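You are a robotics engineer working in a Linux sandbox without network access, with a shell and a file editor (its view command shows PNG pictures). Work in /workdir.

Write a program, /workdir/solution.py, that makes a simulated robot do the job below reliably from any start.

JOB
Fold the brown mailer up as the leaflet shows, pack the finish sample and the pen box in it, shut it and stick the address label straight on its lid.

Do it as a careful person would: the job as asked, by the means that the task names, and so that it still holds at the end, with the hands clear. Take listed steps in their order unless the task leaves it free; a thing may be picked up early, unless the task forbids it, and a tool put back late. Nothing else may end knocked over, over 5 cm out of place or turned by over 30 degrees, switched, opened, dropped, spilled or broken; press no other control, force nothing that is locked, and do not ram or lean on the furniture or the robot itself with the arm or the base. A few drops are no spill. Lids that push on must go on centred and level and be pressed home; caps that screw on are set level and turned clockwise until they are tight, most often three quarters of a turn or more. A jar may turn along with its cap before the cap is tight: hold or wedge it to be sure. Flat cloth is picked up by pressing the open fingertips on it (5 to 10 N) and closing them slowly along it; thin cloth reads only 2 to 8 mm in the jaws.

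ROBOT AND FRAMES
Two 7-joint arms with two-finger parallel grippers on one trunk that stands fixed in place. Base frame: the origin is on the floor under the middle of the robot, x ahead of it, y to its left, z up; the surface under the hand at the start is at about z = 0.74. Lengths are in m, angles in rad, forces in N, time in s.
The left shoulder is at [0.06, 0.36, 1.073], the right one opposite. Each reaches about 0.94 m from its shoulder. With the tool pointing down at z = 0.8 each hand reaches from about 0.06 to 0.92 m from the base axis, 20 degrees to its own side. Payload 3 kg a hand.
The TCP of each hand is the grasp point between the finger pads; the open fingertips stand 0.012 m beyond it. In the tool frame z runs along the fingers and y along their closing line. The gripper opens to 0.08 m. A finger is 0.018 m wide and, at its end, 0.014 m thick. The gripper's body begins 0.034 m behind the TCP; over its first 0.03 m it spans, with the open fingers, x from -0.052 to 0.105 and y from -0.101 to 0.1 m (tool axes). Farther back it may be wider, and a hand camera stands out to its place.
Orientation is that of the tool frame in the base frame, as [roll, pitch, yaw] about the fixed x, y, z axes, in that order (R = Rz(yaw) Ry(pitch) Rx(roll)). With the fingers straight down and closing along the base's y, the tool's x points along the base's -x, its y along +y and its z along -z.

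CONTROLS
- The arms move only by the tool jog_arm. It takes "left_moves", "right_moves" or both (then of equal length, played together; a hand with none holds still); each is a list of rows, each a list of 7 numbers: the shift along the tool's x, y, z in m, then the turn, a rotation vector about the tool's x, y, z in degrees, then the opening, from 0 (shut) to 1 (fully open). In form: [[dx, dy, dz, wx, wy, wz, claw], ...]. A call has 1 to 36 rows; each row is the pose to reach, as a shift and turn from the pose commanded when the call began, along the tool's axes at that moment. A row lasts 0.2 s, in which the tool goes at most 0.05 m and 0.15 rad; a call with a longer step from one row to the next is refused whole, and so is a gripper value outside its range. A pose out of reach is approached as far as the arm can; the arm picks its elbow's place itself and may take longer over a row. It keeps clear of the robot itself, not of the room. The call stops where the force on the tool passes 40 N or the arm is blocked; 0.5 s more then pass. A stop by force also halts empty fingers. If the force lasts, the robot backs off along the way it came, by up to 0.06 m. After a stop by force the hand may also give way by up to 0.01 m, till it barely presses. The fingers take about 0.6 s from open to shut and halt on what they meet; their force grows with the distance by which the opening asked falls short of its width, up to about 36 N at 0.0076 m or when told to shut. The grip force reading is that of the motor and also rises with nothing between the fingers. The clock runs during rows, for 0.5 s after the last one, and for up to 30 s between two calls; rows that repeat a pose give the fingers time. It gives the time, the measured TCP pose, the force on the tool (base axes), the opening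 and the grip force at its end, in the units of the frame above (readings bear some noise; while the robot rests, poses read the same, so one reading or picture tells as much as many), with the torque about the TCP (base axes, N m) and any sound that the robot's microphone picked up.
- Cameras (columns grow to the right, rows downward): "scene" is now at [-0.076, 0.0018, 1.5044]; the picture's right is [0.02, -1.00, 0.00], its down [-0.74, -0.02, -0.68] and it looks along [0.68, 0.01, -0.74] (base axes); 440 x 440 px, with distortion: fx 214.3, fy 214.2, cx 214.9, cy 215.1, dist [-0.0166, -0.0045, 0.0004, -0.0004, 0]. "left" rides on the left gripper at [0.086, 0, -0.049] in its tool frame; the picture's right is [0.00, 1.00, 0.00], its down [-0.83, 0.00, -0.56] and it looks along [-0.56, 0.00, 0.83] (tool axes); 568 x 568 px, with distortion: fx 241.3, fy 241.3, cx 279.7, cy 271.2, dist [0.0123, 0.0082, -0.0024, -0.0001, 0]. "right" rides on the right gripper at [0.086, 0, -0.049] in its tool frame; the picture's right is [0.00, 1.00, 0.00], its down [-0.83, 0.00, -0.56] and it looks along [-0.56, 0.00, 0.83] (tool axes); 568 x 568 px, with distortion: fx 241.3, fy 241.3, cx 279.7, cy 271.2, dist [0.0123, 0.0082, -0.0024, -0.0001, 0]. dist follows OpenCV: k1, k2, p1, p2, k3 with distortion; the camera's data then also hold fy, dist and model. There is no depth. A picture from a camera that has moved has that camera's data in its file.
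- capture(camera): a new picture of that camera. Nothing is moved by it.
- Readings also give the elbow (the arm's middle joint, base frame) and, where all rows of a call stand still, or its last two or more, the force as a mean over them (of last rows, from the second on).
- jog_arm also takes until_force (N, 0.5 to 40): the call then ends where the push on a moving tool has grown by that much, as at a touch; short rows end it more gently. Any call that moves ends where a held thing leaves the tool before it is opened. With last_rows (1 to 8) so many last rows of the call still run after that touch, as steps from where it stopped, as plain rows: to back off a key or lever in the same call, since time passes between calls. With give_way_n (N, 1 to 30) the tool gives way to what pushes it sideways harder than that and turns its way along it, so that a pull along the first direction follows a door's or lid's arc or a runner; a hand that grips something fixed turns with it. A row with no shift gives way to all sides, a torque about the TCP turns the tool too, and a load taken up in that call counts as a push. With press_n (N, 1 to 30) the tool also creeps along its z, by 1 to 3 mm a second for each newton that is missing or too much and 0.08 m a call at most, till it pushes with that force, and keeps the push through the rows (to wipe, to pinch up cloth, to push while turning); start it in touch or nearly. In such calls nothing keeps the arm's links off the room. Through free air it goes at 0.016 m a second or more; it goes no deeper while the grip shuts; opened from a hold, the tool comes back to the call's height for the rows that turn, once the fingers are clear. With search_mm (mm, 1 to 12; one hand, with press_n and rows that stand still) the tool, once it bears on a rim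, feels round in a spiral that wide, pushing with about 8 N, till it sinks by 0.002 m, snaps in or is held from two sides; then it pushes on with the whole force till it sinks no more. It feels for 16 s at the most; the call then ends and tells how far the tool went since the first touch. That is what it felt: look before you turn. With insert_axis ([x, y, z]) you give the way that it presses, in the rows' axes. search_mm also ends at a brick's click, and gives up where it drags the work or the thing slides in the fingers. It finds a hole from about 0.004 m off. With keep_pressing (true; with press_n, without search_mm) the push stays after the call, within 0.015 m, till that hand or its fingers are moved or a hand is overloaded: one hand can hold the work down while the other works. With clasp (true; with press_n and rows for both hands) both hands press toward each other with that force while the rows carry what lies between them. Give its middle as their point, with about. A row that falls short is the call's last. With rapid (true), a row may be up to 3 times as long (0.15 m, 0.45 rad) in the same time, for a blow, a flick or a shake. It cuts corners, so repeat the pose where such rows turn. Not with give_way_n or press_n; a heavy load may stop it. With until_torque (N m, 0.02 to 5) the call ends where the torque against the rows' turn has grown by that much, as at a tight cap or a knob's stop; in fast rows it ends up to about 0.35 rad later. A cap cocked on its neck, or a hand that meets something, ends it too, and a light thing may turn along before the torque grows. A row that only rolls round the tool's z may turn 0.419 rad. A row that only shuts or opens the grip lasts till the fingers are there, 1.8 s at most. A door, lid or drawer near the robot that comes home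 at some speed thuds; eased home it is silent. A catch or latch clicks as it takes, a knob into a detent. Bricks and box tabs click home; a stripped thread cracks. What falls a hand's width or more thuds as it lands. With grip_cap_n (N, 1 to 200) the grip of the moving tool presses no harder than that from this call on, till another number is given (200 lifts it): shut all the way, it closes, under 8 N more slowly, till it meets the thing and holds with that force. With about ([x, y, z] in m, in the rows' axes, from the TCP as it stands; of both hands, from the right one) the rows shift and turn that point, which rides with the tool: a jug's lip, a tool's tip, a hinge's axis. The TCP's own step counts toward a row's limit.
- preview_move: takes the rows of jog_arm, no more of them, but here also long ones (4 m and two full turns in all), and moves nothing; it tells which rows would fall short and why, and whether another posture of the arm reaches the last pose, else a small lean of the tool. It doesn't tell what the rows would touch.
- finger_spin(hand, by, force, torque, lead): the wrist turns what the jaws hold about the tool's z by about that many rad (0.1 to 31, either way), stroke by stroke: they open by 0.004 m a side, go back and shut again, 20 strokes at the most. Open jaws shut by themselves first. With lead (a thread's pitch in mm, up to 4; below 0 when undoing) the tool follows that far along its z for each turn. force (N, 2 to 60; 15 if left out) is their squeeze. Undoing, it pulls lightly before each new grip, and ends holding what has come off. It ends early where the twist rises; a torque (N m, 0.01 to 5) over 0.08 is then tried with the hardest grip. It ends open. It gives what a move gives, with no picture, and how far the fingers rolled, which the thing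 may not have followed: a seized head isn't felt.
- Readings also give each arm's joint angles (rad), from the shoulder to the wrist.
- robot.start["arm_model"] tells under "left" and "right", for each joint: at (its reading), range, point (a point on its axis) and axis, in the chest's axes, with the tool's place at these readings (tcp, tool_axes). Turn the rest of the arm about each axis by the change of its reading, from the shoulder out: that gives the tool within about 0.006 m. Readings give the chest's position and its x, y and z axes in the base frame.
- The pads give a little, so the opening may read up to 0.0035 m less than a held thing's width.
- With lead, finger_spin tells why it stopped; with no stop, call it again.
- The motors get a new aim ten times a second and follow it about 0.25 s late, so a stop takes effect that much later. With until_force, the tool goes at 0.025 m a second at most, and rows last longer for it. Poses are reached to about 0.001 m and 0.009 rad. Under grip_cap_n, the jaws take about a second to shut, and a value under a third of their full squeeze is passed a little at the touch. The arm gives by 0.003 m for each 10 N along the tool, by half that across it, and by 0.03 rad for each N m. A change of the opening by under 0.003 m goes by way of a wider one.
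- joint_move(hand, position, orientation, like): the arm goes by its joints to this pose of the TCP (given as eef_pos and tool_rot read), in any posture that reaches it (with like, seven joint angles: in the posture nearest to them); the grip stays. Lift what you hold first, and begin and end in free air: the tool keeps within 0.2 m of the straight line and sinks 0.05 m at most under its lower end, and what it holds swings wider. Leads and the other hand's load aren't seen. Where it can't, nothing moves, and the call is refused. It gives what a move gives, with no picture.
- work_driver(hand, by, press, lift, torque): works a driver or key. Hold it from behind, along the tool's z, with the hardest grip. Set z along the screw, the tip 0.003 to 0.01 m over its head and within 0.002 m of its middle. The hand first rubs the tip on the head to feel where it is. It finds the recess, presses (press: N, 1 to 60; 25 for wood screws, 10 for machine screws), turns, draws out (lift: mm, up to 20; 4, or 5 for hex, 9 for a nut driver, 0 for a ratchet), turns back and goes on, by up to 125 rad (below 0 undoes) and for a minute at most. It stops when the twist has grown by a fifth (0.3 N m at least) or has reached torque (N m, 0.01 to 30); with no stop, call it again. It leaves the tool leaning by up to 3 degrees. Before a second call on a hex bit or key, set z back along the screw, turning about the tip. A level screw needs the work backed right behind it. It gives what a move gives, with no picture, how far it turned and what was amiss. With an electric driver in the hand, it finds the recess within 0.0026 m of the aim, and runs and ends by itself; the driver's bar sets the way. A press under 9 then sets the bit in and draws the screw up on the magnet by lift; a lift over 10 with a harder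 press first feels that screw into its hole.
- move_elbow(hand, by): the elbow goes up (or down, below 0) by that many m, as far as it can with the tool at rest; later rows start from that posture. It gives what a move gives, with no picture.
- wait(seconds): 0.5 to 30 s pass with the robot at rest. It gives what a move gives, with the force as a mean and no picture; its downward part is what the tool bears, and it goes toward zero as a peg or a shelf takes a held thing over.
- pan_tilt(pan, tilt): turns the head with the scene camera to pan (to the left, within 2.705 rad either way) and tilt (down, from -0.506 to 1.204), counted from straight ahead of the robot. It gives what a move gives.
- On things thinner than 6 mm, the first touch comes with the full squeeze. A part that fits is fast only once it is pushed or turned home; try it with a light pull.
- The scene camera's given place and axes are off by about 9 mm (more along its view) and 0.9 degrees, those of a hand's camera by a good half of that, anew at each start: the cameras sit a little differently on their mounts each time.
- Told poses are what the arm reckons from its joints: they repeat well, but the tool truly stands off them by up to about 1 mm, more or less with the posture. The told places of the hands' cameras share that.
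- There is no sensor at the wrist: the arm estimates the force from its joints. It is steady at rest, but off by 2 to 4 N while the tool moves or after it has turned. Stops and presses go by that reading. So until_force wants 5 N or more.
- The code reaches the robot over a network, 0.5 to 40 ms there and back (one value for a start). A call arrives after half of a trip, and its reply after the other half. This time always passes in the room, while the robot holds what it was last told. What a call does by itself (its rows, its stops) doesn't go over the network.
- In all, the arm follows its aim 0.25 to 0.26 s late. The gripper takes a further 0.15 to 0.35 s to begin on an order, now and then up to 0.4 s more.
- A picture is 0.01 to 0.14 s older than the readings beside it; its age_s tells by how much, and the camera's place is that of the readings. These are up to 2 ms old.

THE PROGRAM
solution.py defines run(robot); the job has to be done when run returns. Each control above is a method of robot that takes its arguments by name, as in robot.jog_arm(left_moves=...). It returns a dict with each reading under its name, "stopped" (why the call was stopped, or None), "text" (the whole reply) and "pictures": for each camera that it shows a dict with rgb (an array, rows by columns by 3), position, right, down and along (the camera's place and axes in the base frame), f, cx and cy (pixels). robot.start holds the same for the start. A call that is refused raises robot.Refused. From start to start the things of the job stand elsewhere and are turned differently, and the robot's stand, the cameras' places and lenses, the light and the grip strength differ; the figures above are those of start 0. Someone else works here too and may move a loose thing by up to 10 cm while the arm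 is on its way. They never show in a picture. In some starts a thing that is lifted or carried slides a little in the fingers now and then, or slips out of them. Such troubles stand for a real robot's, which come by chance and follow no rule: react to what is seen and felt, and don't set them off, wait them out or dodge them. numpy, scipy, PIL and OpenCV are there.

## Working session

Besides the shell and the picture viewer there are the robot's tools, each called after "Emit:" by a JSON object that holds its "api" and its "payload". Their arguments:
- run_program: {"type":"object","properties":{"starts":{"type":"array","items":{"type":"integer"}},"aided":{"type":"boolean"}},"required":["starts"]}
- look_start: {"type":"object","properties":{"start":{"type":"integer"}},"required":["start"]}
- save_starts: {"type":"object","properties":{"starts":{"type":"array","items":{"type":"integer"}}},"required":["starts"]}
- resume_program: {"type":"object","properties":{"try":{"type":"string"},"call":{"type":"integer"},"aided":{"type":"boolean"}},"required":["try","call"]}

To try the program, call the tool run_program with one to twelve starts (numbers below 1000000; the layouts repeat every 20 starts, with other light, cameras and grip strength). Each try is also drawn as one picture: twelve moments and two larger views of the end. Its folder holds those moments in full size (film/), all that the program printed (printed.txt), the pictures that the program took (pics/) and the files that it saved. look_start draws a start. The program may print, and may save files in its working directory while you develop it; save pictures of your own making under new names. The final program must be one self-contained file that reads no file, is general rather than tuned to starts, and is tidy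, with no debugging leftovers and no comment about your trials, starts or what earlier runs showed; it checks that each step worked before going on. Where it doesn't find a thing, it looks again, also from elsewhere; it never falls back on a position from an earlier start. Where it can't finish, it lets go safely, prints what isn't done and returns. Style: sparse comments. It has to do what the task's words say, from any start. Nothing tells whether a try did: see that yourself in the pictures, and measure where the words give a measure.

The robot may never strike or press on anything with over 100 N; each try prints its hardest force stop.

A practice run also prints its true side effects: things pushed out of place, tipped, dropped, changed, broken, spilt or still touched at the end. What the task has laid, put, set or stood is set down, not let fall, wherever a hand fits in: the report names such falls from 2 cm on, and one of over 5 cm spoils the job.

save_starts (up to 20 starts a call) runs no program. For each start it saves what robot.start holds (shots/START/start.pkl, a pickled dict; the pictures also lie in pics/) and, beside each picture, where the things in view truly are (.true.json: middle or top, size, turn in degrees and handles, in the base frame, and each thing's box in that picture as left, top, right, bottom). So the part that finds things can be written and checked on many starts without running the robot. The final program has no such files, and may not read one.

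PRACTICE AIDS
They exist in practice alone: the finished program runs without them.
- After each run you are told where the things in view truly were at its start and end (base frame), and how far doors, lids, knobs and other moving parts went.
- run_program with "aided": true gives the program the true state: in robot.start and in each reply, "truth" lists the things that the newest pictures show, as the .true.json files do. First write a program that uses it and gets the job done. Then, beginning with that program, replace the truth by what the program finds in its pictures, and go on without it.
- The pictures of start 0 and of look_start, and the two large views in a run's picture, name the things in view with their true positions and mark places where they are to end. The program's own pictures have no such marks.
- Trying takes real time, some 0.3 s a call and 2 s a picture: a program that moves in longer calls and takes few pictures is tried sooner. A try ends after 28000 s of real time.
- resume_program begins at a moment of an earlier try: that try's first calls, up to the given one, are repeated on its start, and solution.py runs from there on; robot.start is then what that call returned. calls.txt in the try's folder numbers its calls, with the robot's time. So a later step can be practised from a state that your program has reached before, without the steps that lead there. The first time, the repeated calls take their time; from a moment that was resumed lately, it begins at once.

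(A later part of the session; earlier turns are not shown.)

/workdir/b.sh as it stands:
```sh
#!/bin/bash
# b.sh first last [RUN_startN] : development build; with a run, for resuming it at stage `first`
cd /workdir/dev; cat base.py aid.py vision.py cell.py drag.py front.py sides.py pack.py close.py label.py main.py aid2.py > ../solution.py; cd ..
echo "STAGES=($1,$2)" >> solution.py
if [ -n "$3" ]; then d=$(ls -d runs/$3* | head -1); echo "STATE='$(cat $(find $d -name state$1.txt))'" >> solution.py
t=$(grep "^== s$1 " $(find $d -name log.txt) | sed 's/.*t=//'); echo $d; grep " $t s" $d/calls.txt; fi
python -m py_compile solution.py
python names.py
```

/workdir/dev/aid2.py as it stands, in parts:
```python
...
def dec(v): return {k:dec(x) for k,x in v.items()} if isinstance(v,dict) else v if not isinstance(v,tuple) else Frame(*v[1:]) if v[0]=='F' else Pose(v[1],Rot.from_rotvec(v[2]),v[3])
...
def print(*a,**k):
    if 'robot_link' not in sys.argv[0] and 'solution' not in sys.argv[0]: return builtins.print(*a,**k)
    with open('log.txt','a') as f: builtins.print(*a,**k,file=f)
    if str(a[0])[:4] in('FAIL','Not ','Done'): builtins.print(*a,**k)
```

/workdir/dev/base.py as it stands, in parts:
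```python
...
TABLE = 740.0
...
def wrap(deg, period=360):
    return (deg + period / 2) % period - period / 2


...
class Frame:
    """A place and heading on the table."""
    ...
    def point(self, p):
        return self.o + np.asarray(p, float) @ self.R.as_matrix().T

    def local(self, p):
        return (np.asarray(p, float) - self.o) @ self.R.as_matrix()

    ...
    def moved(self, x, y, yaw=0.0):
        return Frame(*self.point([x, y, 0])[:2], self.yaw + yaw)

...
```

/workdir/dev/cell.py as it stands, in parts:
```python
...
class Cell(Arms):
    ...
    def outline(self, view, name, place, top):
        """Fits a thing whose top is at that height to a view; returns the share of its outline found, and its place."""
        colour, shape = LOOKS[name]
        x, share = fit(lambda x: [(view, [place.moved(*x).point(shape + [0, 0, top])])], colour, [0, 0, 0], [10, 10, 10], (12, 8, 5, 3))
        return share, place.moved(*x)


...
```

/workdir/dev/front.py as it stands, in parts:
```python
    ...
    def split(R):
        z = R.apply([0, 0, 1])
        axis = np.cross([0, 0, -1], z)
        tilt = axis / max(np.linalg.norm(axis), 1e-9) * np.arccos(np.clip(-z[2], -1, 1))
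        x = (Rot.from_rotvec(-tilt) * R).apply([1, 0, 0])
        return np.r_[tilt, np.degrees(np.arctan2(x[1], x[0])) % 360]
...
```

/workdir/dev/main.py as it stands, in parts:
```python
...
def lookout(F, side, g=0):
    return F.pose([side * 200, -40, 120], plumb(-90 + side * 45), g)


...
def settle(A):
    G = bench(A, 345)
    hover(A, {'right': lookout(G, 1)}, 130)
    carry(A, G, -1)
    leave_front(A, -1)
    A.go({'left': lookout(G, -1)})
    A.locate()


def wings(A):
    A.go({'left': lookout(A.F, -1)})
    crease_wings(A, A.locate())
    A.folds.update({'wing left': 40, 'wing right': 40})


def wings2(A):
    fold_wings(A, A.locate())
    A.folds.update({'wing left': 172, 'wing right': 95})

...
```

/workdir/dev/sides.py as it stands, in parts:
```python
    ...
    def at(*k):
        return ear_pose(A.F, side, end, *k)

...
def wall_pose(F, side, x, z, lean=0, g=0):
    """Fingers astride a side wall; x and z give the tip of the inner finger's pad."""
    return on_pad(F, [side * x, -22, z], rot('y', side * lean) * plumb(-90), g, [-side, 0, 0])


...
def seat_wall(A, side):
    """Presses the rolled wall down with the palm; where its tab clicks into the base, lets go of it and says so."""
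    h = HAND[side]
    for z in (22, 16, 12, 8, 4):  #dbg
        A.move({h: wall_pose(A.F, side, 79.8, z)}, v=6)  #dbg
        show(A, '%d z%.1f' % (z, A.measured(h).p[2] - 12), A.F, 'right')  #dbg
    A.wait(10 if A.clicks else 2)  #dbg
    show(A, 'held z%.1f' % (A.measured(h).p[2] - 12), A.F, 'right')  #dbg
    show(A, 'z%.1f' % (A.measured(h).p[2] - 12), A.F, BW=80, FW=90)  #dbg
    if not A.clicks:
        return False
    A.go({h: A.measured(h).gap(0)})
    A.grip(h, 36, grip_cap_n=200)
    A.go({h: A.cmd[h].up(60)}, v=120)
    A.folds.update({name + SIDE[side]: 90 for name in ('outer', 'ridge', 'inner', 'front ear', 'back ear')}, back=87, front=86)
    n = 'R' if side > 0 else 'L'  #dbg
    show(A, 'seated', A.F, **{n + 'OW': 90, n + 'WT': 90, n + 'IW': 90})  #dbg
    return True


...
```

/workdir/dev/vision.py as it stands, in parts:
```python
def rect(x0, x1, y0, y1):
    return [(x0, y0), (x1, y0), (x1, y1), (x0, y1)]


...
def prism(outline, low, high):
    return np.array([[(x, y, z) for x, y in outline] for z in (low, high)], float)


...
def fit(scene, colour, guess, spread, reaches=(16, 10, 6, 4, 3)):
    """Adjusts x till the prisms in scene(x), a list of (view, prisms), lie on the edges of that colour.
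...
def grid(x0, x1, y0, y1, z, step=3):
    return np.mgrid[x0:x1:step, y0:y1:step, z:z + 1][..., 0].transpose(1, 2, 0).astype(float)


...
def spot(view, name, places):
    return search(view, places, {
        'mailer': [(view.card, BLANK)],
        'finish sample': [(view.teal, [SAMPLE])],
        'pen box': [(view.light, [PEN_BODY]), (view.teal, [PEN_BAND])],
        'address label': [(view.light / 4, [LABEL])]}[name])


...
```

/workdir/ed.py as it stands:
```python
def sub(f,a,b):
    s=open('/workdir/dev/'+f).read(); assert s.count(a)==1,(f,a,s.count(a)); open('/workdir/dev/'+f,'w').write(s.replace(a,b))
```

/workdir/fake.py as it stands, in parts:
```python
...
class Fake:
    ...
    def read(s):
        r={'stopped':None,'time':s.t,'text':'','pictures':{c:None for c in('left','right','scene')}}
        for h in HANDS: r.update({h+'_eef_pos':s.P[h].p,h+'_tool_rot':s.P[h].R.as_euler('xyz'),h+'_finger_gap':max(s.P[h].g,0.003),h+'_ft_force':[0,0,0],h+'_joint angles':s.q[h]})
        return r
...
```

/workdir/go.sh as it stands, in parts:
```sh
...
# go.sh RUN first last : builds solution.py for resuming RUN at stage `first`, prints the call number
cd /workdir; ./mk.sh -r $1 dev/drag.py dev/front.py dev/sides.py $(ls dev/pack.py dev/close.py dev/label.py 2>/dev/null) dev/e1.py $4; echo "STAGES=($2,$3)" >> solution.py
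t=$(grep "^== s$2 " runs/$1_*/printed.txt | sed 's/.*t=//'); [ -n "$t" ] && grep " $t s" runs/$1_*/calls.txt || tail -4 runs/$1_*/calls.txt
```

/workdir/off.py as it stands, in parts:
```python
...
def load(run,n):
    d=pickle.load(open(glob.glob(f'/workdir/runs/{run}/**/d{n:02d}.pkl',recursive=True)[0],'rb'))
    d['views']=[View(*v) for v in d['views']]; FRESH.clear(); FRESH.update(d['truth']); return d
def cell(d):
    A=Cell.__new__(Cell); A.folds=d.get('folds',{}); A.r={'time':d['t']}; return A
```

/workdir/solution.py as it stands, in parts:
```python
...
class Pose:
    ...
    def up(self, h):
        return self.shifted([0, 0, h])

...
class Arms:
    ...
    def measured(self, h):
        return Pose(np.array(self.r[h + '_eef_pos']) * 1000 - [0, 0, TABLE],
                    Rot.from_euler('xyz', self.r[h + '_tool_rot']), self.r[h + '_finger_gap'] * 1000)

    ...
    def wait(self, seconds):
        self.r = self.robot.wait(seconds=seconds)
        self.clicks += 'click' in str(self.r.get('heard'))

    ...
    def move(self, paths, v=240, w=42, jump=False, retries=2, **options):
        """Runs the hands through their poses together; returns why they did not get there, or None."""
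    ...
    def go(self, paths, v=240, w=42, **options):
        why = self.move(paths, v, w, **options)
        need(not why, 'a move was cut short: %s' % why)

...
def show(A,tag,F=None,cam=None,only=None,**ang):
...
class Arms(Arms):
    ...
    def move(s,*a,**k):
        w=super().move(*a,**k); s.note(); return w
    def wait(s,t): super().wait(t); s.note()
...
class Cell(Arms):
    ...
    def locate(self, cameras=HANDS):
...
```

```bash
cd /workdir; python - <<'E'
from ed import sub
s=open('dev/sides.py').read()
a=s.index("    for z in (22, 16, 12, 8, 4):"); b=s.index("    show(A, 'z%.1f' % (A.measured(h).p[2] - 12), A.F, BW=80")
s=s[:a]+"""    A.move({h: wall_pose(A.F, side, 79.8, 5)}, v=8)
    A.wait(3)
"""+s[b:]
open('dev/sides.py','w').write(s)
sub('main.py',"""    A.go({'left': lookout(G, -1)})
    A.locate()

""","""    A.go({'left': lookout(G, -1)})
    F = A.locate()
    A.go({'left': [wall_pose(F, -1, 110, 100, 0, 40), wall_pose(F, -1, 79.8, 75, 0, 40)]})
    A.go({'left': wall_pose(F, -1, 79.8, 24, 0, 40)}, v=80)
    for z in (16, 12, 8, 5):
        A.move({'left': wall_pose(F, -1, 79.8, z, 0, 40)}, v=10)
        show(A, '%d z%.1f' % (z, A.measured('left').p[2] - 12), A.F, 'right')  #dbg
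    A.wait(3)
    show(A, '%d z%.1f' % (z, A.measured('left').p[2] - 12), A.F, 'right')  #dbg
    A.go({'left': [wall_pose(F, -1, 79.8, 75, 0, 40), lookout(G, -1)]}, v=120)
    show(A, 'after', A.F, 'right')  #dbg

""")
E
./b.sh 9 9 079_start21; echo "FINE[:]=['FW','BW','LWT','LIW']" >> solution.py
```

```text
runs/079_start21
209 347.7 s jog_arm
```

Emit:
{"api": "resume_program", "payload": {"try": "079_start21", "call": 209, "aided": true}}

```text
start 21: the program ran to its end; ended at 359 s after 12 calls; force stops 1, the hardest at 50 N; side effects: parcel left roll is still touched; picture: runs/082_start21/film.png
truly, at the start (base frame, m): brown mailer middle [0.505, -0.067, 0.741], turned -94.0 degrees; finish sample middle [0.55, 0.23, 0.748], turned -93.0 degrees; brown mailer inside top [0.509, -0.067, 0.743], turned -94.0 degrees; pen box middle [0.737, 0.15, 0.748], turned 17.0 degrees; address label middle [0.598, -0.364, 0.815], turned -58.0 degrees; label feeder middle [0.635, -0.341, 0.777], turned -58.0 degrees; brown mailer left inner wall middle [0.518, 0.11, 0.741], turned to -0.0 degrees (shut 90.0, open 0.0); brown mailer right back ear middle [0.578, -0.175, 0.741], turned to 0.0 degrees (shut 90.0, open 0.0); brown mailer right inner wall middle [0.493, -0.244, 0.741], turned to -0.0 degrees (shut 90.0, open 0.0); brown mailer right lid wing middle [0.659, -0.172, 0.741], turned to 0.0 degrees (shut 90.0, open 0.0); brown mailer right wall top middle [0.495, -0.213, 0.741], turned to -0.0 degrees (shut 90.0, open 0.0); brown mailer left wall top middle [0.516, 0.078, 0.741], turned to -0.0 degrees (shut 90.0, open 0.0); brown mailer right outer wall middle [0.497, -0.18, 0.741], turned to -0.0 degrees (shut 90.0, open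 0.0); brown mailer left back ear middle [0.592, 0.03, 0.741], turned to 0.0 degrees (shut 90.0, open 0.0); brown mailer left outer wall middle [0.513, 0.046, 0.741], turned to -0.0 degrees (shut 90.0, open 0.0); brown mailer left lid wing middle [0.672, 0.015, 0.741], turned to 0.0 degrees (shut 90.0, open 0.0)
truly, at the end (base frame, m): brown mailer middle [0.48, 0.105, 0.741], turned -91.0 degrees; finish sample middle [0.591, 0.449, 0.748], turned -180.0 degrees; brown mailer inside top [0.484, 0.105, 0.743], turned -91.0 degrees; pen box middle [0.612, 0.448, 0.765], turned 90.0 degrees; address label middle [0.598, -0.364, 0.815], turned -58.0 degrees; brown mailer left wall top middle [0.481, 0.185, 0.8], turned to 93.4 degrees (shut 90.0, open 0.0); brown mailer left front ear middle [0.452, 0.185, 0.77], turned to 89.8 degrees (shut 90.0, open 0.0); brown mailer left outer wall middle [0.481, 0.188, 0.771], turned to 89.8 degrees (shut 90.0, open 0.0); brown mailer left inner wall middle [0.481, 0.181, 0.771], turned to 86.3 degrees (shut 90.0, open 0.0); brown mailer left back ear middle [0.511, 0.185, 0.771], turned to 89.8 degrees (shut 90.0, open 0.0); brown mailer left lid wing middle [0.532, 0.198, 0.85], turned to 0.1 degrees (shut 90.0, open 0.0); brown mailer front wall middle [0.428, 0.106, 0.771], turned to 89.9 degrees (shut 90.0, open 0.0); brown mailer lid middle [0.531, 0.104, 0.85], turned to 6.0 degrees (shut 90.0, open 0.0); brown mailer back wall middle [0.533, 0.104, 0.771], turned to 87.4 degrees (shut 90.0, open 0.0); brown mailer right lid wing middle [0.529, 0.011, 0.85], turned to 1.4 degrees (shut 90.0, open 0.0); brown mailer right wall top middle [0.479, 0.025, 0.801], turned to 90.3 degrees (shut 90.0, open 0.0)
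truly, parts that move: brown mailer left inner wall turns from 90 (shut) to 0 (open) degrees: -0 at the start, -0 to 121.6 on the way, 86.3 at the end; brown mailer right back ear turns from 90 (shut) to 0 (open) degrees: 0 at the start, -1 to 172 on the way, 89.7 at the end; brown mailer right inner wall turns from 90 (shut) to 0 (open) degrees: -0 at the start, -0 to 104.2 on the way, 89 at the end; brown mailer right lid wing turns from 90 (shut) to 0 (open) degrees: 0 at the start, 0 to 2.7 on the way, 1.4 at the end; brown mailer right wall top turns from 90 (shut) to 0 (open) degrees: -0 at the start, -0 to 90.3 on the way, 90.3 at the end; brown mailer left wall top turns from 90 (shut) to 0 (open) degrees: -0 at the start, -0 to 93.5 on the way, 93.4 at the end; brown mailer right outer wall turns from 90 (shut) to 0 (open) degrees: -0 at the start, -0 to 90.7 on the way, 89.5 at the end; brown mailer left back ear turns from 90 (shut) to 0 (open) degrees: 0 at the start, 0 to 97.4 on the way, 89.8 at the end
FAILED a move was cut short: stopped in row 4 (left hand): the force on the tool passed its limit
```

```bash
cd /workdir; ./lg 082_start21 9; ./lg 079_start21 10 18
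```

```text
== s9 [0.4,0.3,-0.1,2.6,1.5,0.6,-2.6] [1.4,0.5,-0.6,2.2,0.5,0.6,0.4] t=347.7
carried t=351 M(0 -2 2) 0/0 LBE=89 LFE=90 LOW=90 L=6 RFE=90 RIW=89 [89.9 87.4 79.8 99.4] l(-3 2 -1|2.9) r(0 1 1|0.0)
loc#1 t=355 0.99 d(-0.4 -0.3 -0.7) err(-0.4 1.7 0.3) LWT=90/80 LIW=90/99
STOP 358.7 stopped in row 4 (left hand): the force on the tool passed its limit at 50 N (the readings [] []
FAILED a move was cut short: stopped in row 4 (left hand): the force on the tool passed its limit
== s10 [0.2,-0.1,-0.0,2.8,-0.0,0.4,-0.6] [1.2,0.1,-0.6,2.5,0.2,0.5,-0.3] t=355.0
pen 1.07 0.99 top 34 (613 447 90) err 1.1 -0.7 0.1
fin 0.78 0.89 top 17 (592 449 -179) err 0.6 0.4 0.8
pen 1.16 0.99 top 34 (613 448 90) err 1.2 -0.2 0.1
   fin held t=369 -14 0 10 -1 0
   pen held t=369 -35 -2 -6 -91 0
loc#29 t=373 0.99 d(0.3 -0.3 -0.3) err(0.6 0.8 -0.2) LWT=90/80 LIW=90/99
above t=376 M(-1 -1 1) 0/0  l(0 -1 0|53.3) r(2 -1 1|0.0)
   fin at t=380 483 105 11 178 0
   pen at t=380 504 102 28 88 0
packed t=381 M(-1 -1 1) 0/0  l(0 0 0|67.3) r(2 0 1|0.0)
== s11 [0.6,0.2,0.0,2.5,0.0,0.4,0.5] [1.2,0.1,-0.6,2.5,0.2,0.5,-0.3] t=381.1
loc#32 t=383 0.99 d(-0.3 0.1 0.2) err(0.4 0.9 0.0) LWT=90/80 LIW=90/99
wings t=394 M(0 -3 2) -0/0 L=3 RLW=0 l(-3 2 -1|2.5) r(1 -1 0|2.5)
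spun t=398 M(0 -3 2) -0/0 LLW=100 TF=-3 l(0 -1 1|2.5) r(3 1 3|2.5)
back t=401 M(0 -3 2) -0/0 LLW=41 l(-3 2 -1|2.5) r(4 0 2|2.5)
spun t=406 M(0 -3 2) -0/0 RLW=100 l(-3 1 0|2.5) r(4 0 1|2.5)
back t=409 M(0 -3 2) -0/0 RLW=40 l(-6 -1 -1|2.5) r(4 0 2|2.5)
creased t=412 M(0 -3 1) -0/0 LLW=41 RLW=40 l(-1 0 -1|29.5) r(0 0 0|30.6)
== s12 [0.3,-0.0,-0.1,2.6,0.3,0.4,-1.0] [0.8,0.1,-0.2,2.4,0.2,0.4,-0.4] t=411.6
loc#33 t=412 0.99 d(-0.7 -2.1 -0.8) err(-0.4 0.8 -0.7) TF=5/-3 LWT=90/80 LIW=90/99
beside t=418 M(0 -1 1) 1/0  l(5 -4 3|55.4) r(1 0 -2|56.5)
   fin at t=420 478 106 12 178 0
   pen at t=420 500 103 29 87 0
square t=420 M(0 -4 2) -0/0 LLW=101 L=5 RLW=102 l(1 -4 2|55.4) r(4 1 -1|56.5)
   fin at t=421 485 105 12 178 0
   pen at t=421 506 102 29 86 0
in t=421 M(0 3 2) 1/0 LLW=126 RLW=126 l(1 -3 5|55.4) r(4 1 2|56.5)
near t=422 M(-1 2 2) -0/0 LLW=129 RLW=130 l(3 -5 4|26.3) r(3 1 -1|25.9)
   fin at t=424 481 107 11 177 0
   pen at t=424 501 104 28 85 0
pinch t=425 M(-1 -1 2) -0/0 LLW=172 RLW=172 l(4 -4 4|4.3) r(3 1 2|4.3)
   fin at t=427 484 104 11 179 0
   pen at t=427 505 102 28 88 0
free t=428 M(3 2 2) 3/0 RLW=95 l(5 -4 6|4.3) r(1 0 0|33.8)
== s13 [0.2,0.4,-0.1,2.3,1.5,1.2,0.4] [0.4,0.4,-0.1,2.3,1.8,1.0,0.5] t=428.3
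loc#34 t=428 0.99 d(2.5 3.0 2.8) err(-0.8 0.8 0.1) LWT=90/80 LIW=90/100
   fin at t=430 491 104 13 -177 1
   pen at t=430 512 103 30 91 1
tilted t=430 M(1 6 3) 3/1 BW=91 L=28 l(4 -2 5|4.3) r(3 1 -1|33.8)
f50 t=440 M(0 4 2) 2/0 TF=49 l(3 -7 5|4.0) r(2 3 4|45.7)
roof t=443 M(0 5 1) 3/0 TF=106 l(4 -6 4|4.0) r(0 1 9|45.0)e(0 1 3/0)
free t=446 M(-1 6 1) 2/0 LLW=103 L=31 TF=104 l(4 -2 4|33.5) r(1 0 6|45.4)e(0 -1 2/0)
== s14 [0.1,0.3,-0.2,2.5,1.6,1.2,-0.2] [0.7,0.5,0.1,1.9,0.1,0.8,-0.8] t=446.0
loc#35 t=446 0.99 d(-1.0 7.1 1.5) err(0.2 0.9 -0.4) LWT=90/80 LIW=90/100
   fin at t=448 494 105 11 -179 0
48 t=448 M(0 3 1) -1/0 L=40 TF=112 l(4 -3 3|33.5) r(2 -1 6|45.4)
   pen at t=450 515 103 28 90 0
36 t=450 M(0 4 1) 0/0 L=51 TF=107 l(4 -3 2|33.5) r(0 -1 5|51.8)
25 t=452 M(0 3 1) -1/0 FW=88 L=62 TF=111 l(4 -3 3|33.5) r(1 1 4|47.9)e(0 0 2/0)
   fin at t=456 491 104 11 -179 0
   pen at t=456 510 103 28 89 0
let t=456 M(1 0 1) -1/0 FW=84 L=64 TF=99 l(5 -4 3|33.5) r(2 -1 4|72.7)
l8 t=456 M(1 -3 1) -1/0 L=78 TF=97 l(4 -3 3|33.5) r(1 1 5|69.8)
home z59.0 t=459 M(1 -3 1) -1/0 L=93 TF=87 l(4 -3 3|33.5) r(1 -5 18|69.1)e(0 1 9/1)
shut t=461 M(1 -3 1) -1/0 L=93 TF=87 BW? l(4 -4 3|33.5) r(1 -1 0|69.5)
== s15 [0.1,0.3,-0.2,2.5,1.6,1.2,-0.2] [0.8,0.4,0.1,2.0,-0.1,0.7,-0.7] t=461.3
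add 0.52 0.99 top 75 (599 -364 -58) err 1.5 -0.4 -0.2
open t=475.4 label (-1.1 -1.0 75.0) yaw 0 {'size': [0.06, 0.08, 0.0], 'tilt': 0, 'foot_top_z': [0.815, 0.816]}  l(2 -6 2|33.5)  r(-1 -1 -1|48.2)
near t=477.4 label (-1.2 2.6 86.0) yaw 0 {'size': [0.06, 0.08, 0.0], 'tilt': 0, 'foot_top_z': [0.815, 0.837]}  l(1 -5 3|33.5)  r(-3 -0 -1|16.2)
shut t=479.9 label (-0.8 7.0 87.0) yaw 0 {'size': [0.06, 0.08, 0.0], 'tilt': 3, 'foot_top_z': [0.815, 0.839]}  l(1 -5 3|33.5)  r(0 -1 -1|0.4)
off t=482.9 label (-0.7 12.9 127.0) yaw 3 {'size': [0.06, 0.08, 0.0], 'tilt': 60, 'foot_top_z': [0.832, 0.902]}  l(2 -4 3|33.5)  r(-3 0 -1|0.4)
== s16 [0.1,0.1,-0.2,2.6,1.5,1.2,-0.1] [-0.6,0.9,0.3,1.5,0.7,1.8,0.1] t=482.9
loc#38 t=487 0.98 d(1.9 -1.4 -0.1) err(1.1 1.5 0.5) LWT=90/80 LIW=90/100
above t=494.7 label (17.8 19.7 98.0) yaw 4 {'size': [0.06, 0.08, 0.0], 'tilt': 60, 'foot_top_z': [0.803, 0.873]}  l(-2 1 -1|0.0)  r(1 -3 -1|0.4)
laid t=497.2 label (17.6 14.7 83.0) yaw 1 {'size': [0.06, 0.08, 0.0], 'tilt': 31, 'foot_top_z': [0.802, 0.845]}  l(-3 2 -1|0.0)  r(-0 -0 -1|0.4)
STOP 500.3 stopped in row 7 (left hand): the force on the tool changed by as much as was asked; the c [] []
held t=501.0 label (18.5 13.7 82.0) yaw -1 {'size': [0.06, 0.08, 0.0], 'tilt': 42, 'foot_top_z': [0.8, 0.844]}  l(-1 -2 4|0.0)  r(-1 0 -1|0.4)
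opened t=502.3 label (17.4 10.7 81.0) yaw -0 {'size': [0.06, 0.08, 0.0], 'tilt': 36, 'foot_top_z': [0.8, 0.841]}  l(-1 -2 4|0.0)  r(0 1 -1|14.0)
pull t=504.9 label (18.1 2.7 60.0) yaw -0 {'size': [0.06, 0.08, 0.0], 'tilt': 3, 'foot_top_z': [0.798, 0.802]}  l(-0 -1 4|0.0)  r(-1 1 -3|14.0)
away t=506.0 label (18.1 2.7 60.0) yaw -0 {'size': [0.06, 0.08, 0.0], 'tilt': 3, 'foot_top_z': [0.798, 0.802]}  l(-2 -1 5|0.0)  r(-2 0 -2|14.0)
free t=508.2 label (18.1 2.7 60.0) yaw -0 {'size': [0.06, 0.08, 0.0], 'tilt': 3, 'foot_top_z': [0.798, 0.802]}  l(0 -0 -1|0.0)  r(0 -2 -2|14.0)
== s17 [0.3,0.2,0.2,2.4,0.7,0.4,-1.6] [-0.4,0.5,0.7,2.5,1.7,1.0,-0.2] t=508.2
STOP 518.9 stopped in row 6 (left hand): the force on the tool changed by as much as was asked; the c [] []
dab z62.3 t=519 M(-1 -1 1) -0/0  l(0 -1 2|0.0) r(1 1 -1|79.6)
STOP 522.0 stopped in row 6 (left hand): the force on the tool changed by as much as was asked; the c [] []
dab z62.2 t=522 M(-1 -1 1) -0/0  l(-1 2 1|28.1) r(0 1 -1|79.6)
STOP 524.9 stopped in row 6 (left hand): the force on the tool changed by as much as was asked; the c [] []
dab z61.5 t=525 M(-1 -1 1) -0/0  l(-2 0 -1|0.0) r(0 2 -1|79.6)
STOP 528.1 stopped in row 6 (left hand): the force on the tool changed by as much as was asked; the c [] []
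dab z61.5 t=528 M(-1 -1 1) 1/0  l(1 -1 1|28.1) r(1 0 -1|79.6)
STOP 531.7 stopped in row 7 (left hand): the force on the tool changed by as much as was asked; the c [] []
dab z60.8 t=532 M(-1 0 1) 1/0 BW=89 l(0 0 -1|0.0) r(0 -1 -3|79.6)
STOP 535.1 stopped in row 8 (left hand): the force on the tool changed by as much as was asked; the c [] []
dab z60.7 t=535 M(-1 -1 1) 1/0 TF=85 l(0 1 -1|28.1) r(0 -1 -2|79.6)
STOP 538.7 stopped in row 7 (left hand): the force on the tool changed by as much as was asked; the c [] []
dab z60.1 t=539 M(-1 0 1) 1/0  l(0 -1 0|0.0) r(0 0 -2|79.6)
STOP 541.9 stopped in row 6 (left hand): the force on the tool changed by as much as was asked; the c [] []
dab z60.1 t=542 M(-1 0 1) 1/0  l(-1 0 0|28.1) r(0 1 -1|79.6)
STOP 544.9 stopped in row 7 (left hand): the force on the tool changed by as much as was asked; the c [] []
dab z59.4 t=545 M(0 -1 1) 1/0  l(0 1 1|0.0) r(0 1 -1|79.6)
STOP 548.4 stopped in row 8 (left hand): the force on the tool changed by as much as was asked; the c [] []
dab z59.4 t=548 M(0 -1 1) 1/0  l(-1 1 0|28.1) r(-1 0 -2|79.6)
done t=550.7 label (18.2 4.7 60.0) yaw -0 {'size': [0.06, 0.08, 0.0], 'tilt': 3, 'foot_top_z': [0.798, 0.802]}  l(-0 -0 -0|79.9)  r(-0 1 -2|79.6)
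== s18 [0.9,0.2,-0.3,2.3,0.1,0.6,0.5] [-0.6,-0.0,0.6,2.2,0.0,1.0,0.0] t=550.7
```

```bash
cd /workdir; python - <<'E'
from ed import sub
s=open('dev/main.py').read()
a=s.index("    A.go({'left': [wall_pose(F, -1, 110, 100"); b=s.index("    show(A, 'after'")
s=s[:a]+"""    ridge = wall_pose(F, -1, 82, 70)
    A.go({'left': [ridge.up(25), ridge]}, v=150)
    A.move({'left': ridge.up(-22)}, v=10, until_force=20)
    show(A, 'z%.1f' % (A.measured('left').p[2] - 12), A.F, 'right')  #dbg
    A.go({'left': [ridge.up(25), lookout(G, -1)]})
"""+s[b:]
open('dev/main.py','w').write(s)
E
./b.sh 9 9 079_start21; echo "FINE[:]=['FW','BW','LWT','LIW']" >> solution.py
```

```text
runs/079_start21
209 347.7 s jog_arm
```

Emit:
{"api": "resume_program", "payload": {"try": "079_start21", "call": 209, "aided": true}}

```text
start 21: the program ran to its end; ended at 362 s after 12 calls; force stops 0; side effects: none; picture: runs/083_start21/film.png
truly, at the start (base frame, m): brown mailer middle [0.505, -0.067, 0.741], turned -94.0 degrees; finish sample middle [0.55, 0.23, 0.748], turned -93.0 degrees; brown mailer inside top [0.509, -0.067, 0.743], turned -94.0 degrees; pen box middle [0.737, 0.15, 0.748], turned 17.0 degrees; address label middle [0.598, -0.364, 0.815], turned -58.0 degrees; label feeder middle [0.635, -0.341, 0.777], turned -58.0 degrees; brown mailer left inner wall middle [0.518, 0.11, 0.741], turned to -0.0 degrees (shut 90.0, open 0.0); brown mailer right back ear middle [0.578, -0.175, 0.741], turned to 0.0 degrees (shut 90.0, open 0.0); brown mailer right inner wall middle [0.493, -0.244, 0.741], turned to -0.0 degrees (shut 90.0, open 0.0); brown mailer right lid wing middle [0.659, -0.172, 0.741], turned to 0.0 degrees (shut 90.0, open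 0.0); brown mailer right wall top middle [0.495, -0.213, 0.741], turned to -0.0 degrees (shut 90.0, open 0.0); brown mailer left wall top middle [0.516, 0.078, 0.741], turned to -0.0 degrees (shut 90.0, open 0.0); brown mailer right outer wall middle [0.497, -0.18, 0.741], turned to -0.0 degrees (shut 90.0, open 0.0); brown mailer left back ear middle [0.592, 0.03, 0.741], turned to 0.0 degrees (shut 90.0, open 0.0); brown mailer left outer wall middle [0.513, 0.046, 0.741], turned to -0.0 degrees (shut 90.0, open 0.0); brown mailer left lid wing middle [0.672, 0.015, 0.741], turned to 0.0 degrees (shut 90.0, open 0.0)
truly, at the end (base frame, m): brown mailer middle [0.478, 0.105, 0.741], turned -90.0 degrees; finish sample middle [0.591, 0.449, 0.748], turned -180.0 degrees; brown mailer inside top [0.482, 0.105, 0.743], turned -90.0 degrees; pen box middle [0.612, 0.448, 0.765], turned 90.0 degrees; address label middle [0.598, -0.364, 0.815], turned -58.0 degrees; brown mailer right lid wing middle [0.529, 0.011, 0.85], turned to 1.4 degrees (shut 90.0, open 0.0); brown mailer left lid wing middle [0.53, 0.198, 0.85], turned to 0.1 degrees (shut 90.0, open 0.0); brown mailer right wall top middle [0.478, 0.025, 0.801], turned to 90.3 degrees (shut 90.0, open 0.0); brown mailer left wall top middle [0.479, 0.185, 0.801], turned to 86.6 degrees (shut 90.0, open 0.0); brown mailer right outer wall middle [0.478, 0.022, 0.771], turned to 89.5 degrees (shut 90.0, open 0.0); brown mailer left outer wall middle [0.479, 0.189, 0.771], turned to 89.5 degrees (shut 90.0, open 0.0); brown mailer right inner wall middle [0.478, 0.029, 0.772], turned to 89.0 degrees (shut 90.0, open 0.0); brown mailer left inner wall middle [0.479, 0.182, 0.772], turned to 92.7 degrees (shut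 90.0, open 0.0); brown mailer right back ear middle [0.508, 0.025, 0.771], turned to 89.7 degrees (shut 90.0, open 0.0); brown mailer left back ear middle [0.509, 0.185, 0.771], turned to 89.4 degrees (shut 90.0, open 0.0); brown mailer lid middle [0.53, 0.105, 0.85], turned to 6.0 degrees (shut 90.0, open 0.0)
truly, parts that move: brown mailer left inner wall turns from 90 (shut) to 0 (open) degrees: -0 at the start, -0 to 99.4 on the way, 92.7 at the end; brown mailer right back ear turns from 90 (shut) to 0 (open) degrees: 0 at the start, 0 to 89.7 on the way, 89.7 at the end; brown mailer right inner wall turns from 90 (shut) to 0 (open) degrees: -0 at the start, -0 to 89 on the way, 89 at the end; brown mailer right lid wing turns from 90 (shut) to 0 (open) degrees: 0 at the start, 0 to 1.4 on the way, 1.4 at the end; brown mailer right wall top turns from 90 (shut) to 0 (open) degrees: -0 at the start, -0 to 90.3 on the way, 90.3 at the end; brown mailer left wall top turns from 90 (shut) to 0 (open) degrees: -0 at the start, -0 to 86.6 on the way, 86.6 at the end; brown mailer right outer wall turns from 90 (shut) to 0 (open) degrees: -0 at the start, -0 to 89.5 on the way, 89.5 at the end; brown mailer left back ear turns from 90 (shut) to 0 (open) degrees: 0 at the start, 0 to 89.4 on the way, 89.4 at the end
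```

```bash
cd /workdir; ./lg 083_start21 9; cat off.py; ls runs/079_start21 runs/079_start21/*/ | grep -v png | tr '\n' ' '; python - <<'E'
import pickle,glob
for f in sorted(glob.glob('runs/079_start21/**/d*.pkl',recursive=True)):
    d=pickle.load(open(f,'rb'))
    if d['kind'] not in('mailer',): print(f[-7:],d['kind'],d['t'],end='; ')
E
```

```text
== s9 [0.4,0.3,-0.1,2.6,1.5,0.6,-2.6] [1.4,0.5,-0.6,2.2,0.5,0.6,0.4] t=347.7
carried t=351 M(0 -2 2) 0/0 LOW=90 L=6 RFE=90 ROW=90 RWT=90 [89.9 87.4 79.8] l(-3 2 -1|2.9) r(0 1 1|0.0)
loc#1 t=355 0.99 d(-0.2 -0.4 -0.3) err(-0.2 1.6 -0.3) LWT=90/80 LIW=90/99
STOP 359.9 stopped in row 9 (left hand): the force on the tool changed by as much as was asked; the c [] []
z62.7 t=360 M(0 -2 1) 0/0 LBE=89 [89.9 87.4 86.6 92.7] l(1 -1 2|0.0) r(1 0 1|0.0)
after t=362 M(0 -2 1) 0/0 RBE=90 RIW=89 [86.6 92.7] l(-2 2 -2|0.0) r(2 0 1|0.0)
== s10 [0.2,-0.1,-0.0,2.8,0.0,0.4,-0.6] [1.2,0.1,-0.6,2.5,0.2,0.5,-0.3] t=361.8
import pickle,glob,sys,numpy as np
G={}; exec(open('/workdir/solution.py').read(),G); G['DUMP']=0; globals().update({k:v for k,v in G.items() if not k.startswith('__')})
def load(run,n):
    d=pickle.load(open(glob.glob(f'/workdir/runs/{run}/**/d{n:02d}.pkl',recursive=True)[0],'rb'))
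    d['views']=[View(*v) for v in d['views']]; FRESH.clear(); FRESH.update(d['truth']); return d
def cell(d):
    A=Cell.__new__(Cell); A.folds=d.get('folds',{}); A.r={'time':d['t']}; return A
runs/079_start21: calls.txt d01.pkl d02.pkl d03.pkl d04.pkl d05.pkl d06.pkl d07.pkl d08.pkl d09.pkl d10.pkl d11.pkl d12.pkl d13.pkl d14.pkl d15.pkl d16.pkl d17.pkl d18.pkl d19.pkl d20.pkl d21.pkl d22.pkl d23.pkl d24.pkl d25.pkl d26.pkl d27.pkl d28.pkl d29.pkl d30.pkl d31.pkl d32.pkl d33.pkl d34.pkl d35.pkl d36.pkl d37.pkl d38.pkl d39.pkl d40.pkl film log.txt pics printed.txt solution.py state0.txt state1.txt state10.txt state11.txt state12.txt state13.txt state14.txt state15.txt state16.txt state17.txt state18.txt state2.txt state3.txt state4.txt state5.txt state6.txt state7.txt state8.txt state9.txt  runs/079_start21/film/:  runs/079_start21/pics/: 000_left.json 000_right.json 000_scene.json 001_scene.json 003_left.json 004_right.json 007_left.json 008_right.json 010_scene.json 013_right.json 015_left.json 026_left.json 029_left.json 037_left.json 049_left.json 052_left.json 056_left.json 057_right.json 067_left.json 068_right.json 099_left.json 131_scene.json 141_left.json 142_right.json 148_left.json 149_right.json 166_left.json 167_right.json 178_left.json 179_right.json 209_left.json 210_right.json 219_left.json 220_right.json 231_left.json 232_right.json 249_left.json 250_right.json 252_left.json 255_left.json 262_left.json 263_right.json 264_scene.json 265_left.json 266_right.json 267_scene.json 269_left.json 270_right.json 271_scene.json 276_left.json 277_right.json 278_scene.json 280_left.json 281_right.json 296_left.json 297_right.json 301_right.json 306_right.json 310_left.json 311_right.json 317_left.json 320_left.json 321_right.json 327_left.json 331_left.json 334_right.json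 340_right.json 342_right.json 345_right.json 347_right.json 348_right.json 349_scene.json 351_left.json 352_scene.json 356_right.json 357_left.json 358_left.json 359_right.json 361_right.json 362_left.json 366_right.json 368_right.json 370_right.json 372_right.json 373_left.json 375_right.json 376_left.json 403_left.json 404_left.json 405_right.json 406_scene.json d01.pkl address label 17.8; d02.pkl pen box 21.2; d03.pkl finish sample 21.2; d04.pkl pen box 35.4; d05.pkl finish sample 35.4; d06.pkl pen box 38.8; d07.pkl pen box 48.9; d08.pkl pen box 64.0; d09.pkl finish sample 64.0; d10.pkl pen box 67.9; d25.pkl pen box 357.6; d26.pkl finish sample 357.6; d27.pkl pen box 361.5; d28.pkl load 373.1; d30.pkl load 375.9; d31.pkl packed 381.1; d36.pkl address label 467.1; d37.pkl peeled 482.9; d39.pkl hanging 494.7; d40.pkl stuck 550.7; 
```

```bash
cd /workdir; cat > dm.py <<'E'
import sys,cv2,numpy as np
from off import load
run=sys.argv[1]; size=int(sys.argv[2]); cols=int(sys.argv[3]); ims=[]
for a in sys.argv[4:]:
    n,*k=a.split(':'); d=load(run,int(n))
    for i,v in enumerate(d['views']):
        if not k or str(i) in k[0]: ims.append(cv2.resize(np.asarray(v.picture['rgb'],np.uint8),(size,size),interpolation=cv2.INTER_AREA))
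while len(ims)%cols: ims.append(ims[0]*0)
cv2.imwrite('pics/a.png',np.vstack([np.hstack(ims[i:i+cols]) for i in range(0,len(ims),cols)])[...,::-1])
E
python dm.py 079_start21 400 3 28 30 31
```

```text
(no output)
```

View /workdir/pics/a.png

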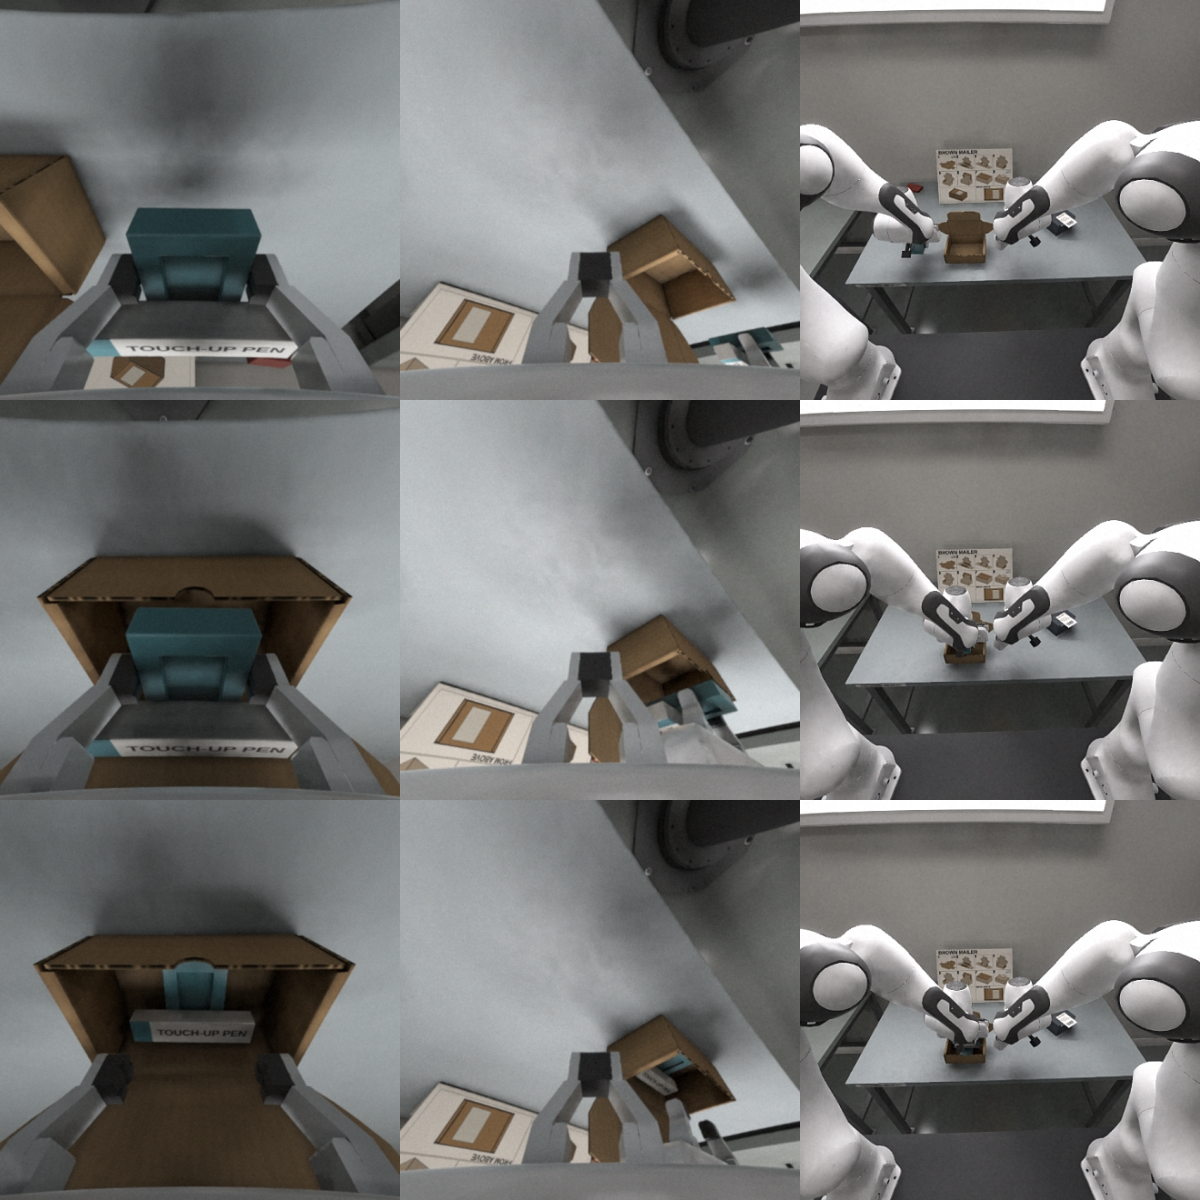

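```bash
cd /workdir; python dm.py 079_start21 400 3 37 39 40:02
```

```text
(no output)
```

View /workdir/pics/a.png

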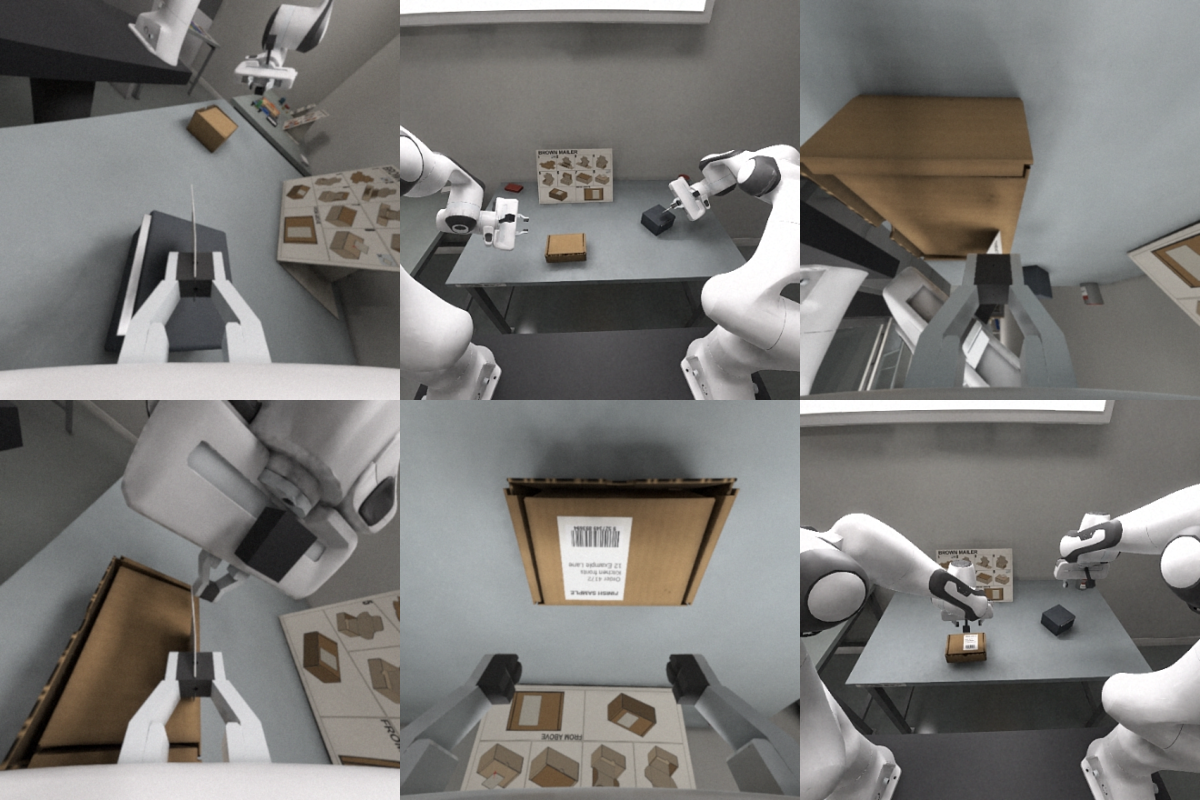

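```bash
cd /workdir; cat > t10.py <<'E'
from off import *
for run in('079_start21','079_start28'):
  for f in sorted(glob.glob(f'runs/{run}/d*.pkl')):
    n=int(f[-6:-4]); k=pickle.load(open(f,'rb'))['kind']
    if k not in('load','packed','peeled','stuck'): continue
    d=load(run,n); v=d['views'][0]; A=cell(d); T=d['truth']
    if k in('load','packed'):
        if k=='load':
            P=dec(d['P']); x=P.R.apply([1,0,0]); S=Frame(*P.p[:2],np.degrees(np.arctan2(x[1],x[0]))).moved(-15,0); top=P.p[2]-2
        else: S=Frame(*d['F']).moved(0,4,-90); top=20
        m=[np.nanmean(v.at(v.teal,S.point(grid(a,b,-15,15,0)+[0,0,top]))) for a,b in((0,12),(12,30),(-26,-14),(-42,-34))]
        t=T['finish sample']; c=np.array(t['centre'])*1000-[0,0,TABLE]
        print(run,k,np.round(m,2),'true',S.local(c).round(1),top,wrap(t['yaw']-S.yaw,180))
        if k=='load':
            v.hands=v.hands+[S.moved(-20,0,90).point(prism(rect(-56,56,-13,40),top,top+17))]
            sh,S2=A.outline(v,'finish sample',S,top); print('   fit',sh,S.local(S2.o).round(1),S2.yaw-S.yaw)
    if k=='peeled':
        t=T['address label']; L=Frame(598,-364,-58) if '21' in run else None
        import re
        L=[Frame(*pickle.load(open(g,'rb'))['I']) for g in sorted(glob.glob(f'runs/{run}/d*.pkl')) if pickle.load(open(g,'rb'))['kind']=='address label'][-1]
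        x,y=L.o[:2].astype(int)
        print('peeled',[spot(v,'address label',grid(x-90,x+90,y-90,y+90,75))[0] for v in d['views']],[A.outline(v,'address label',L,75)[0] for v in d['views']])
    if k=='stuck':
        F=Frame(*d['F']); L=F.moved(19,2); t=T['address label']
        for col in('light','plain'):
            x,sh=fit(lambda x:[(v,[L.moved(*x).point(prism(rect(-30,30,-40,40),60.9,61))])],col,[0,0,0],[10,10,10],(12,8,5,3)); print('stuck',col,x.round(1),sh,L.local(np.array(t['centre'])*1000).round(1),wrap(t['yaw']-L.yaw,180))
        print(A.outline(v,'address label',L,61))
E
python t10.py
```

```text
079_start21 load [0.76 0.98 0.   0.  ] true [ 1.3  0.8 82. ] 91.0 -1.0485393206933793
   fit 0.9583333333333334 [-0.5  1.   0. ] -0.7891073377133466
079_start21 load [0.87 0.99 0.   0.01] true [ 1.8  0.6 82. ] 91.0 -0.7959868397389585
   fit 0.9565217391304348 [-0.3  0.8  0. ] -0.8540638915701209
079_start21 packed [0.97 1.   0.   0.  ] true [ 0.8  0.3 11. ] 20 -0.79598683973893
peeled [np.float32(0.23998545), np.float32(0.24004984)] [np.float64(0.022988505747126436), np.float64(0.0)]
stuck light [-0.   3.  -0.2] 0.7819548872180451 [ -0.8   2.7 800. ] -0.472914312774833
stuck plain [-0.7  2.5  0.3] 0.5714285714285714 [ -0.8   2.7 800. ] -0.472914312774833
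(np.float64(0.9929078014184397), <Frame object at 0x7fdc99c63d10>)
079_start28 load [0.64 0.99 0.   0.  ] true [ 0.4 -0.  82. ] 91.0 -0.31022586221766346
   fit 0.96 [0.7 0.8 0. ] -0.2613072609342453
079_start28 load [0.84 0.99 0.02 0.02] true [-0.4  0.6 82. ] 91.0 0.11507212279579448
   fit 0.96 [-0.9  1.3  0. ] -0.31740022340861174
079_start28 packed [0.97 0.98 0.   0.  ] true [-0.4  0.3 11. ] 20 0.1150721227958229
peeled [np.float32(0.21704865), np.float32(0.29342175)] [np.float64(0.1411764705882353), np.float64(0.1702127659574468)]
stuck light [ 0.6  1.8 -0.4] 0.7819548872180451 [2.0e-01 3.1e+00 8.0e+02] -1.1848419982366352
stuck plain [-0.2  1.4  0.3] 0.6015037593984962 [2.0e-01 3.1e+00 8.0e+02] -1.1848419982366352
(np.float64(0.9929078014184397), <Frame object at 0x7fdcac810890>)
```

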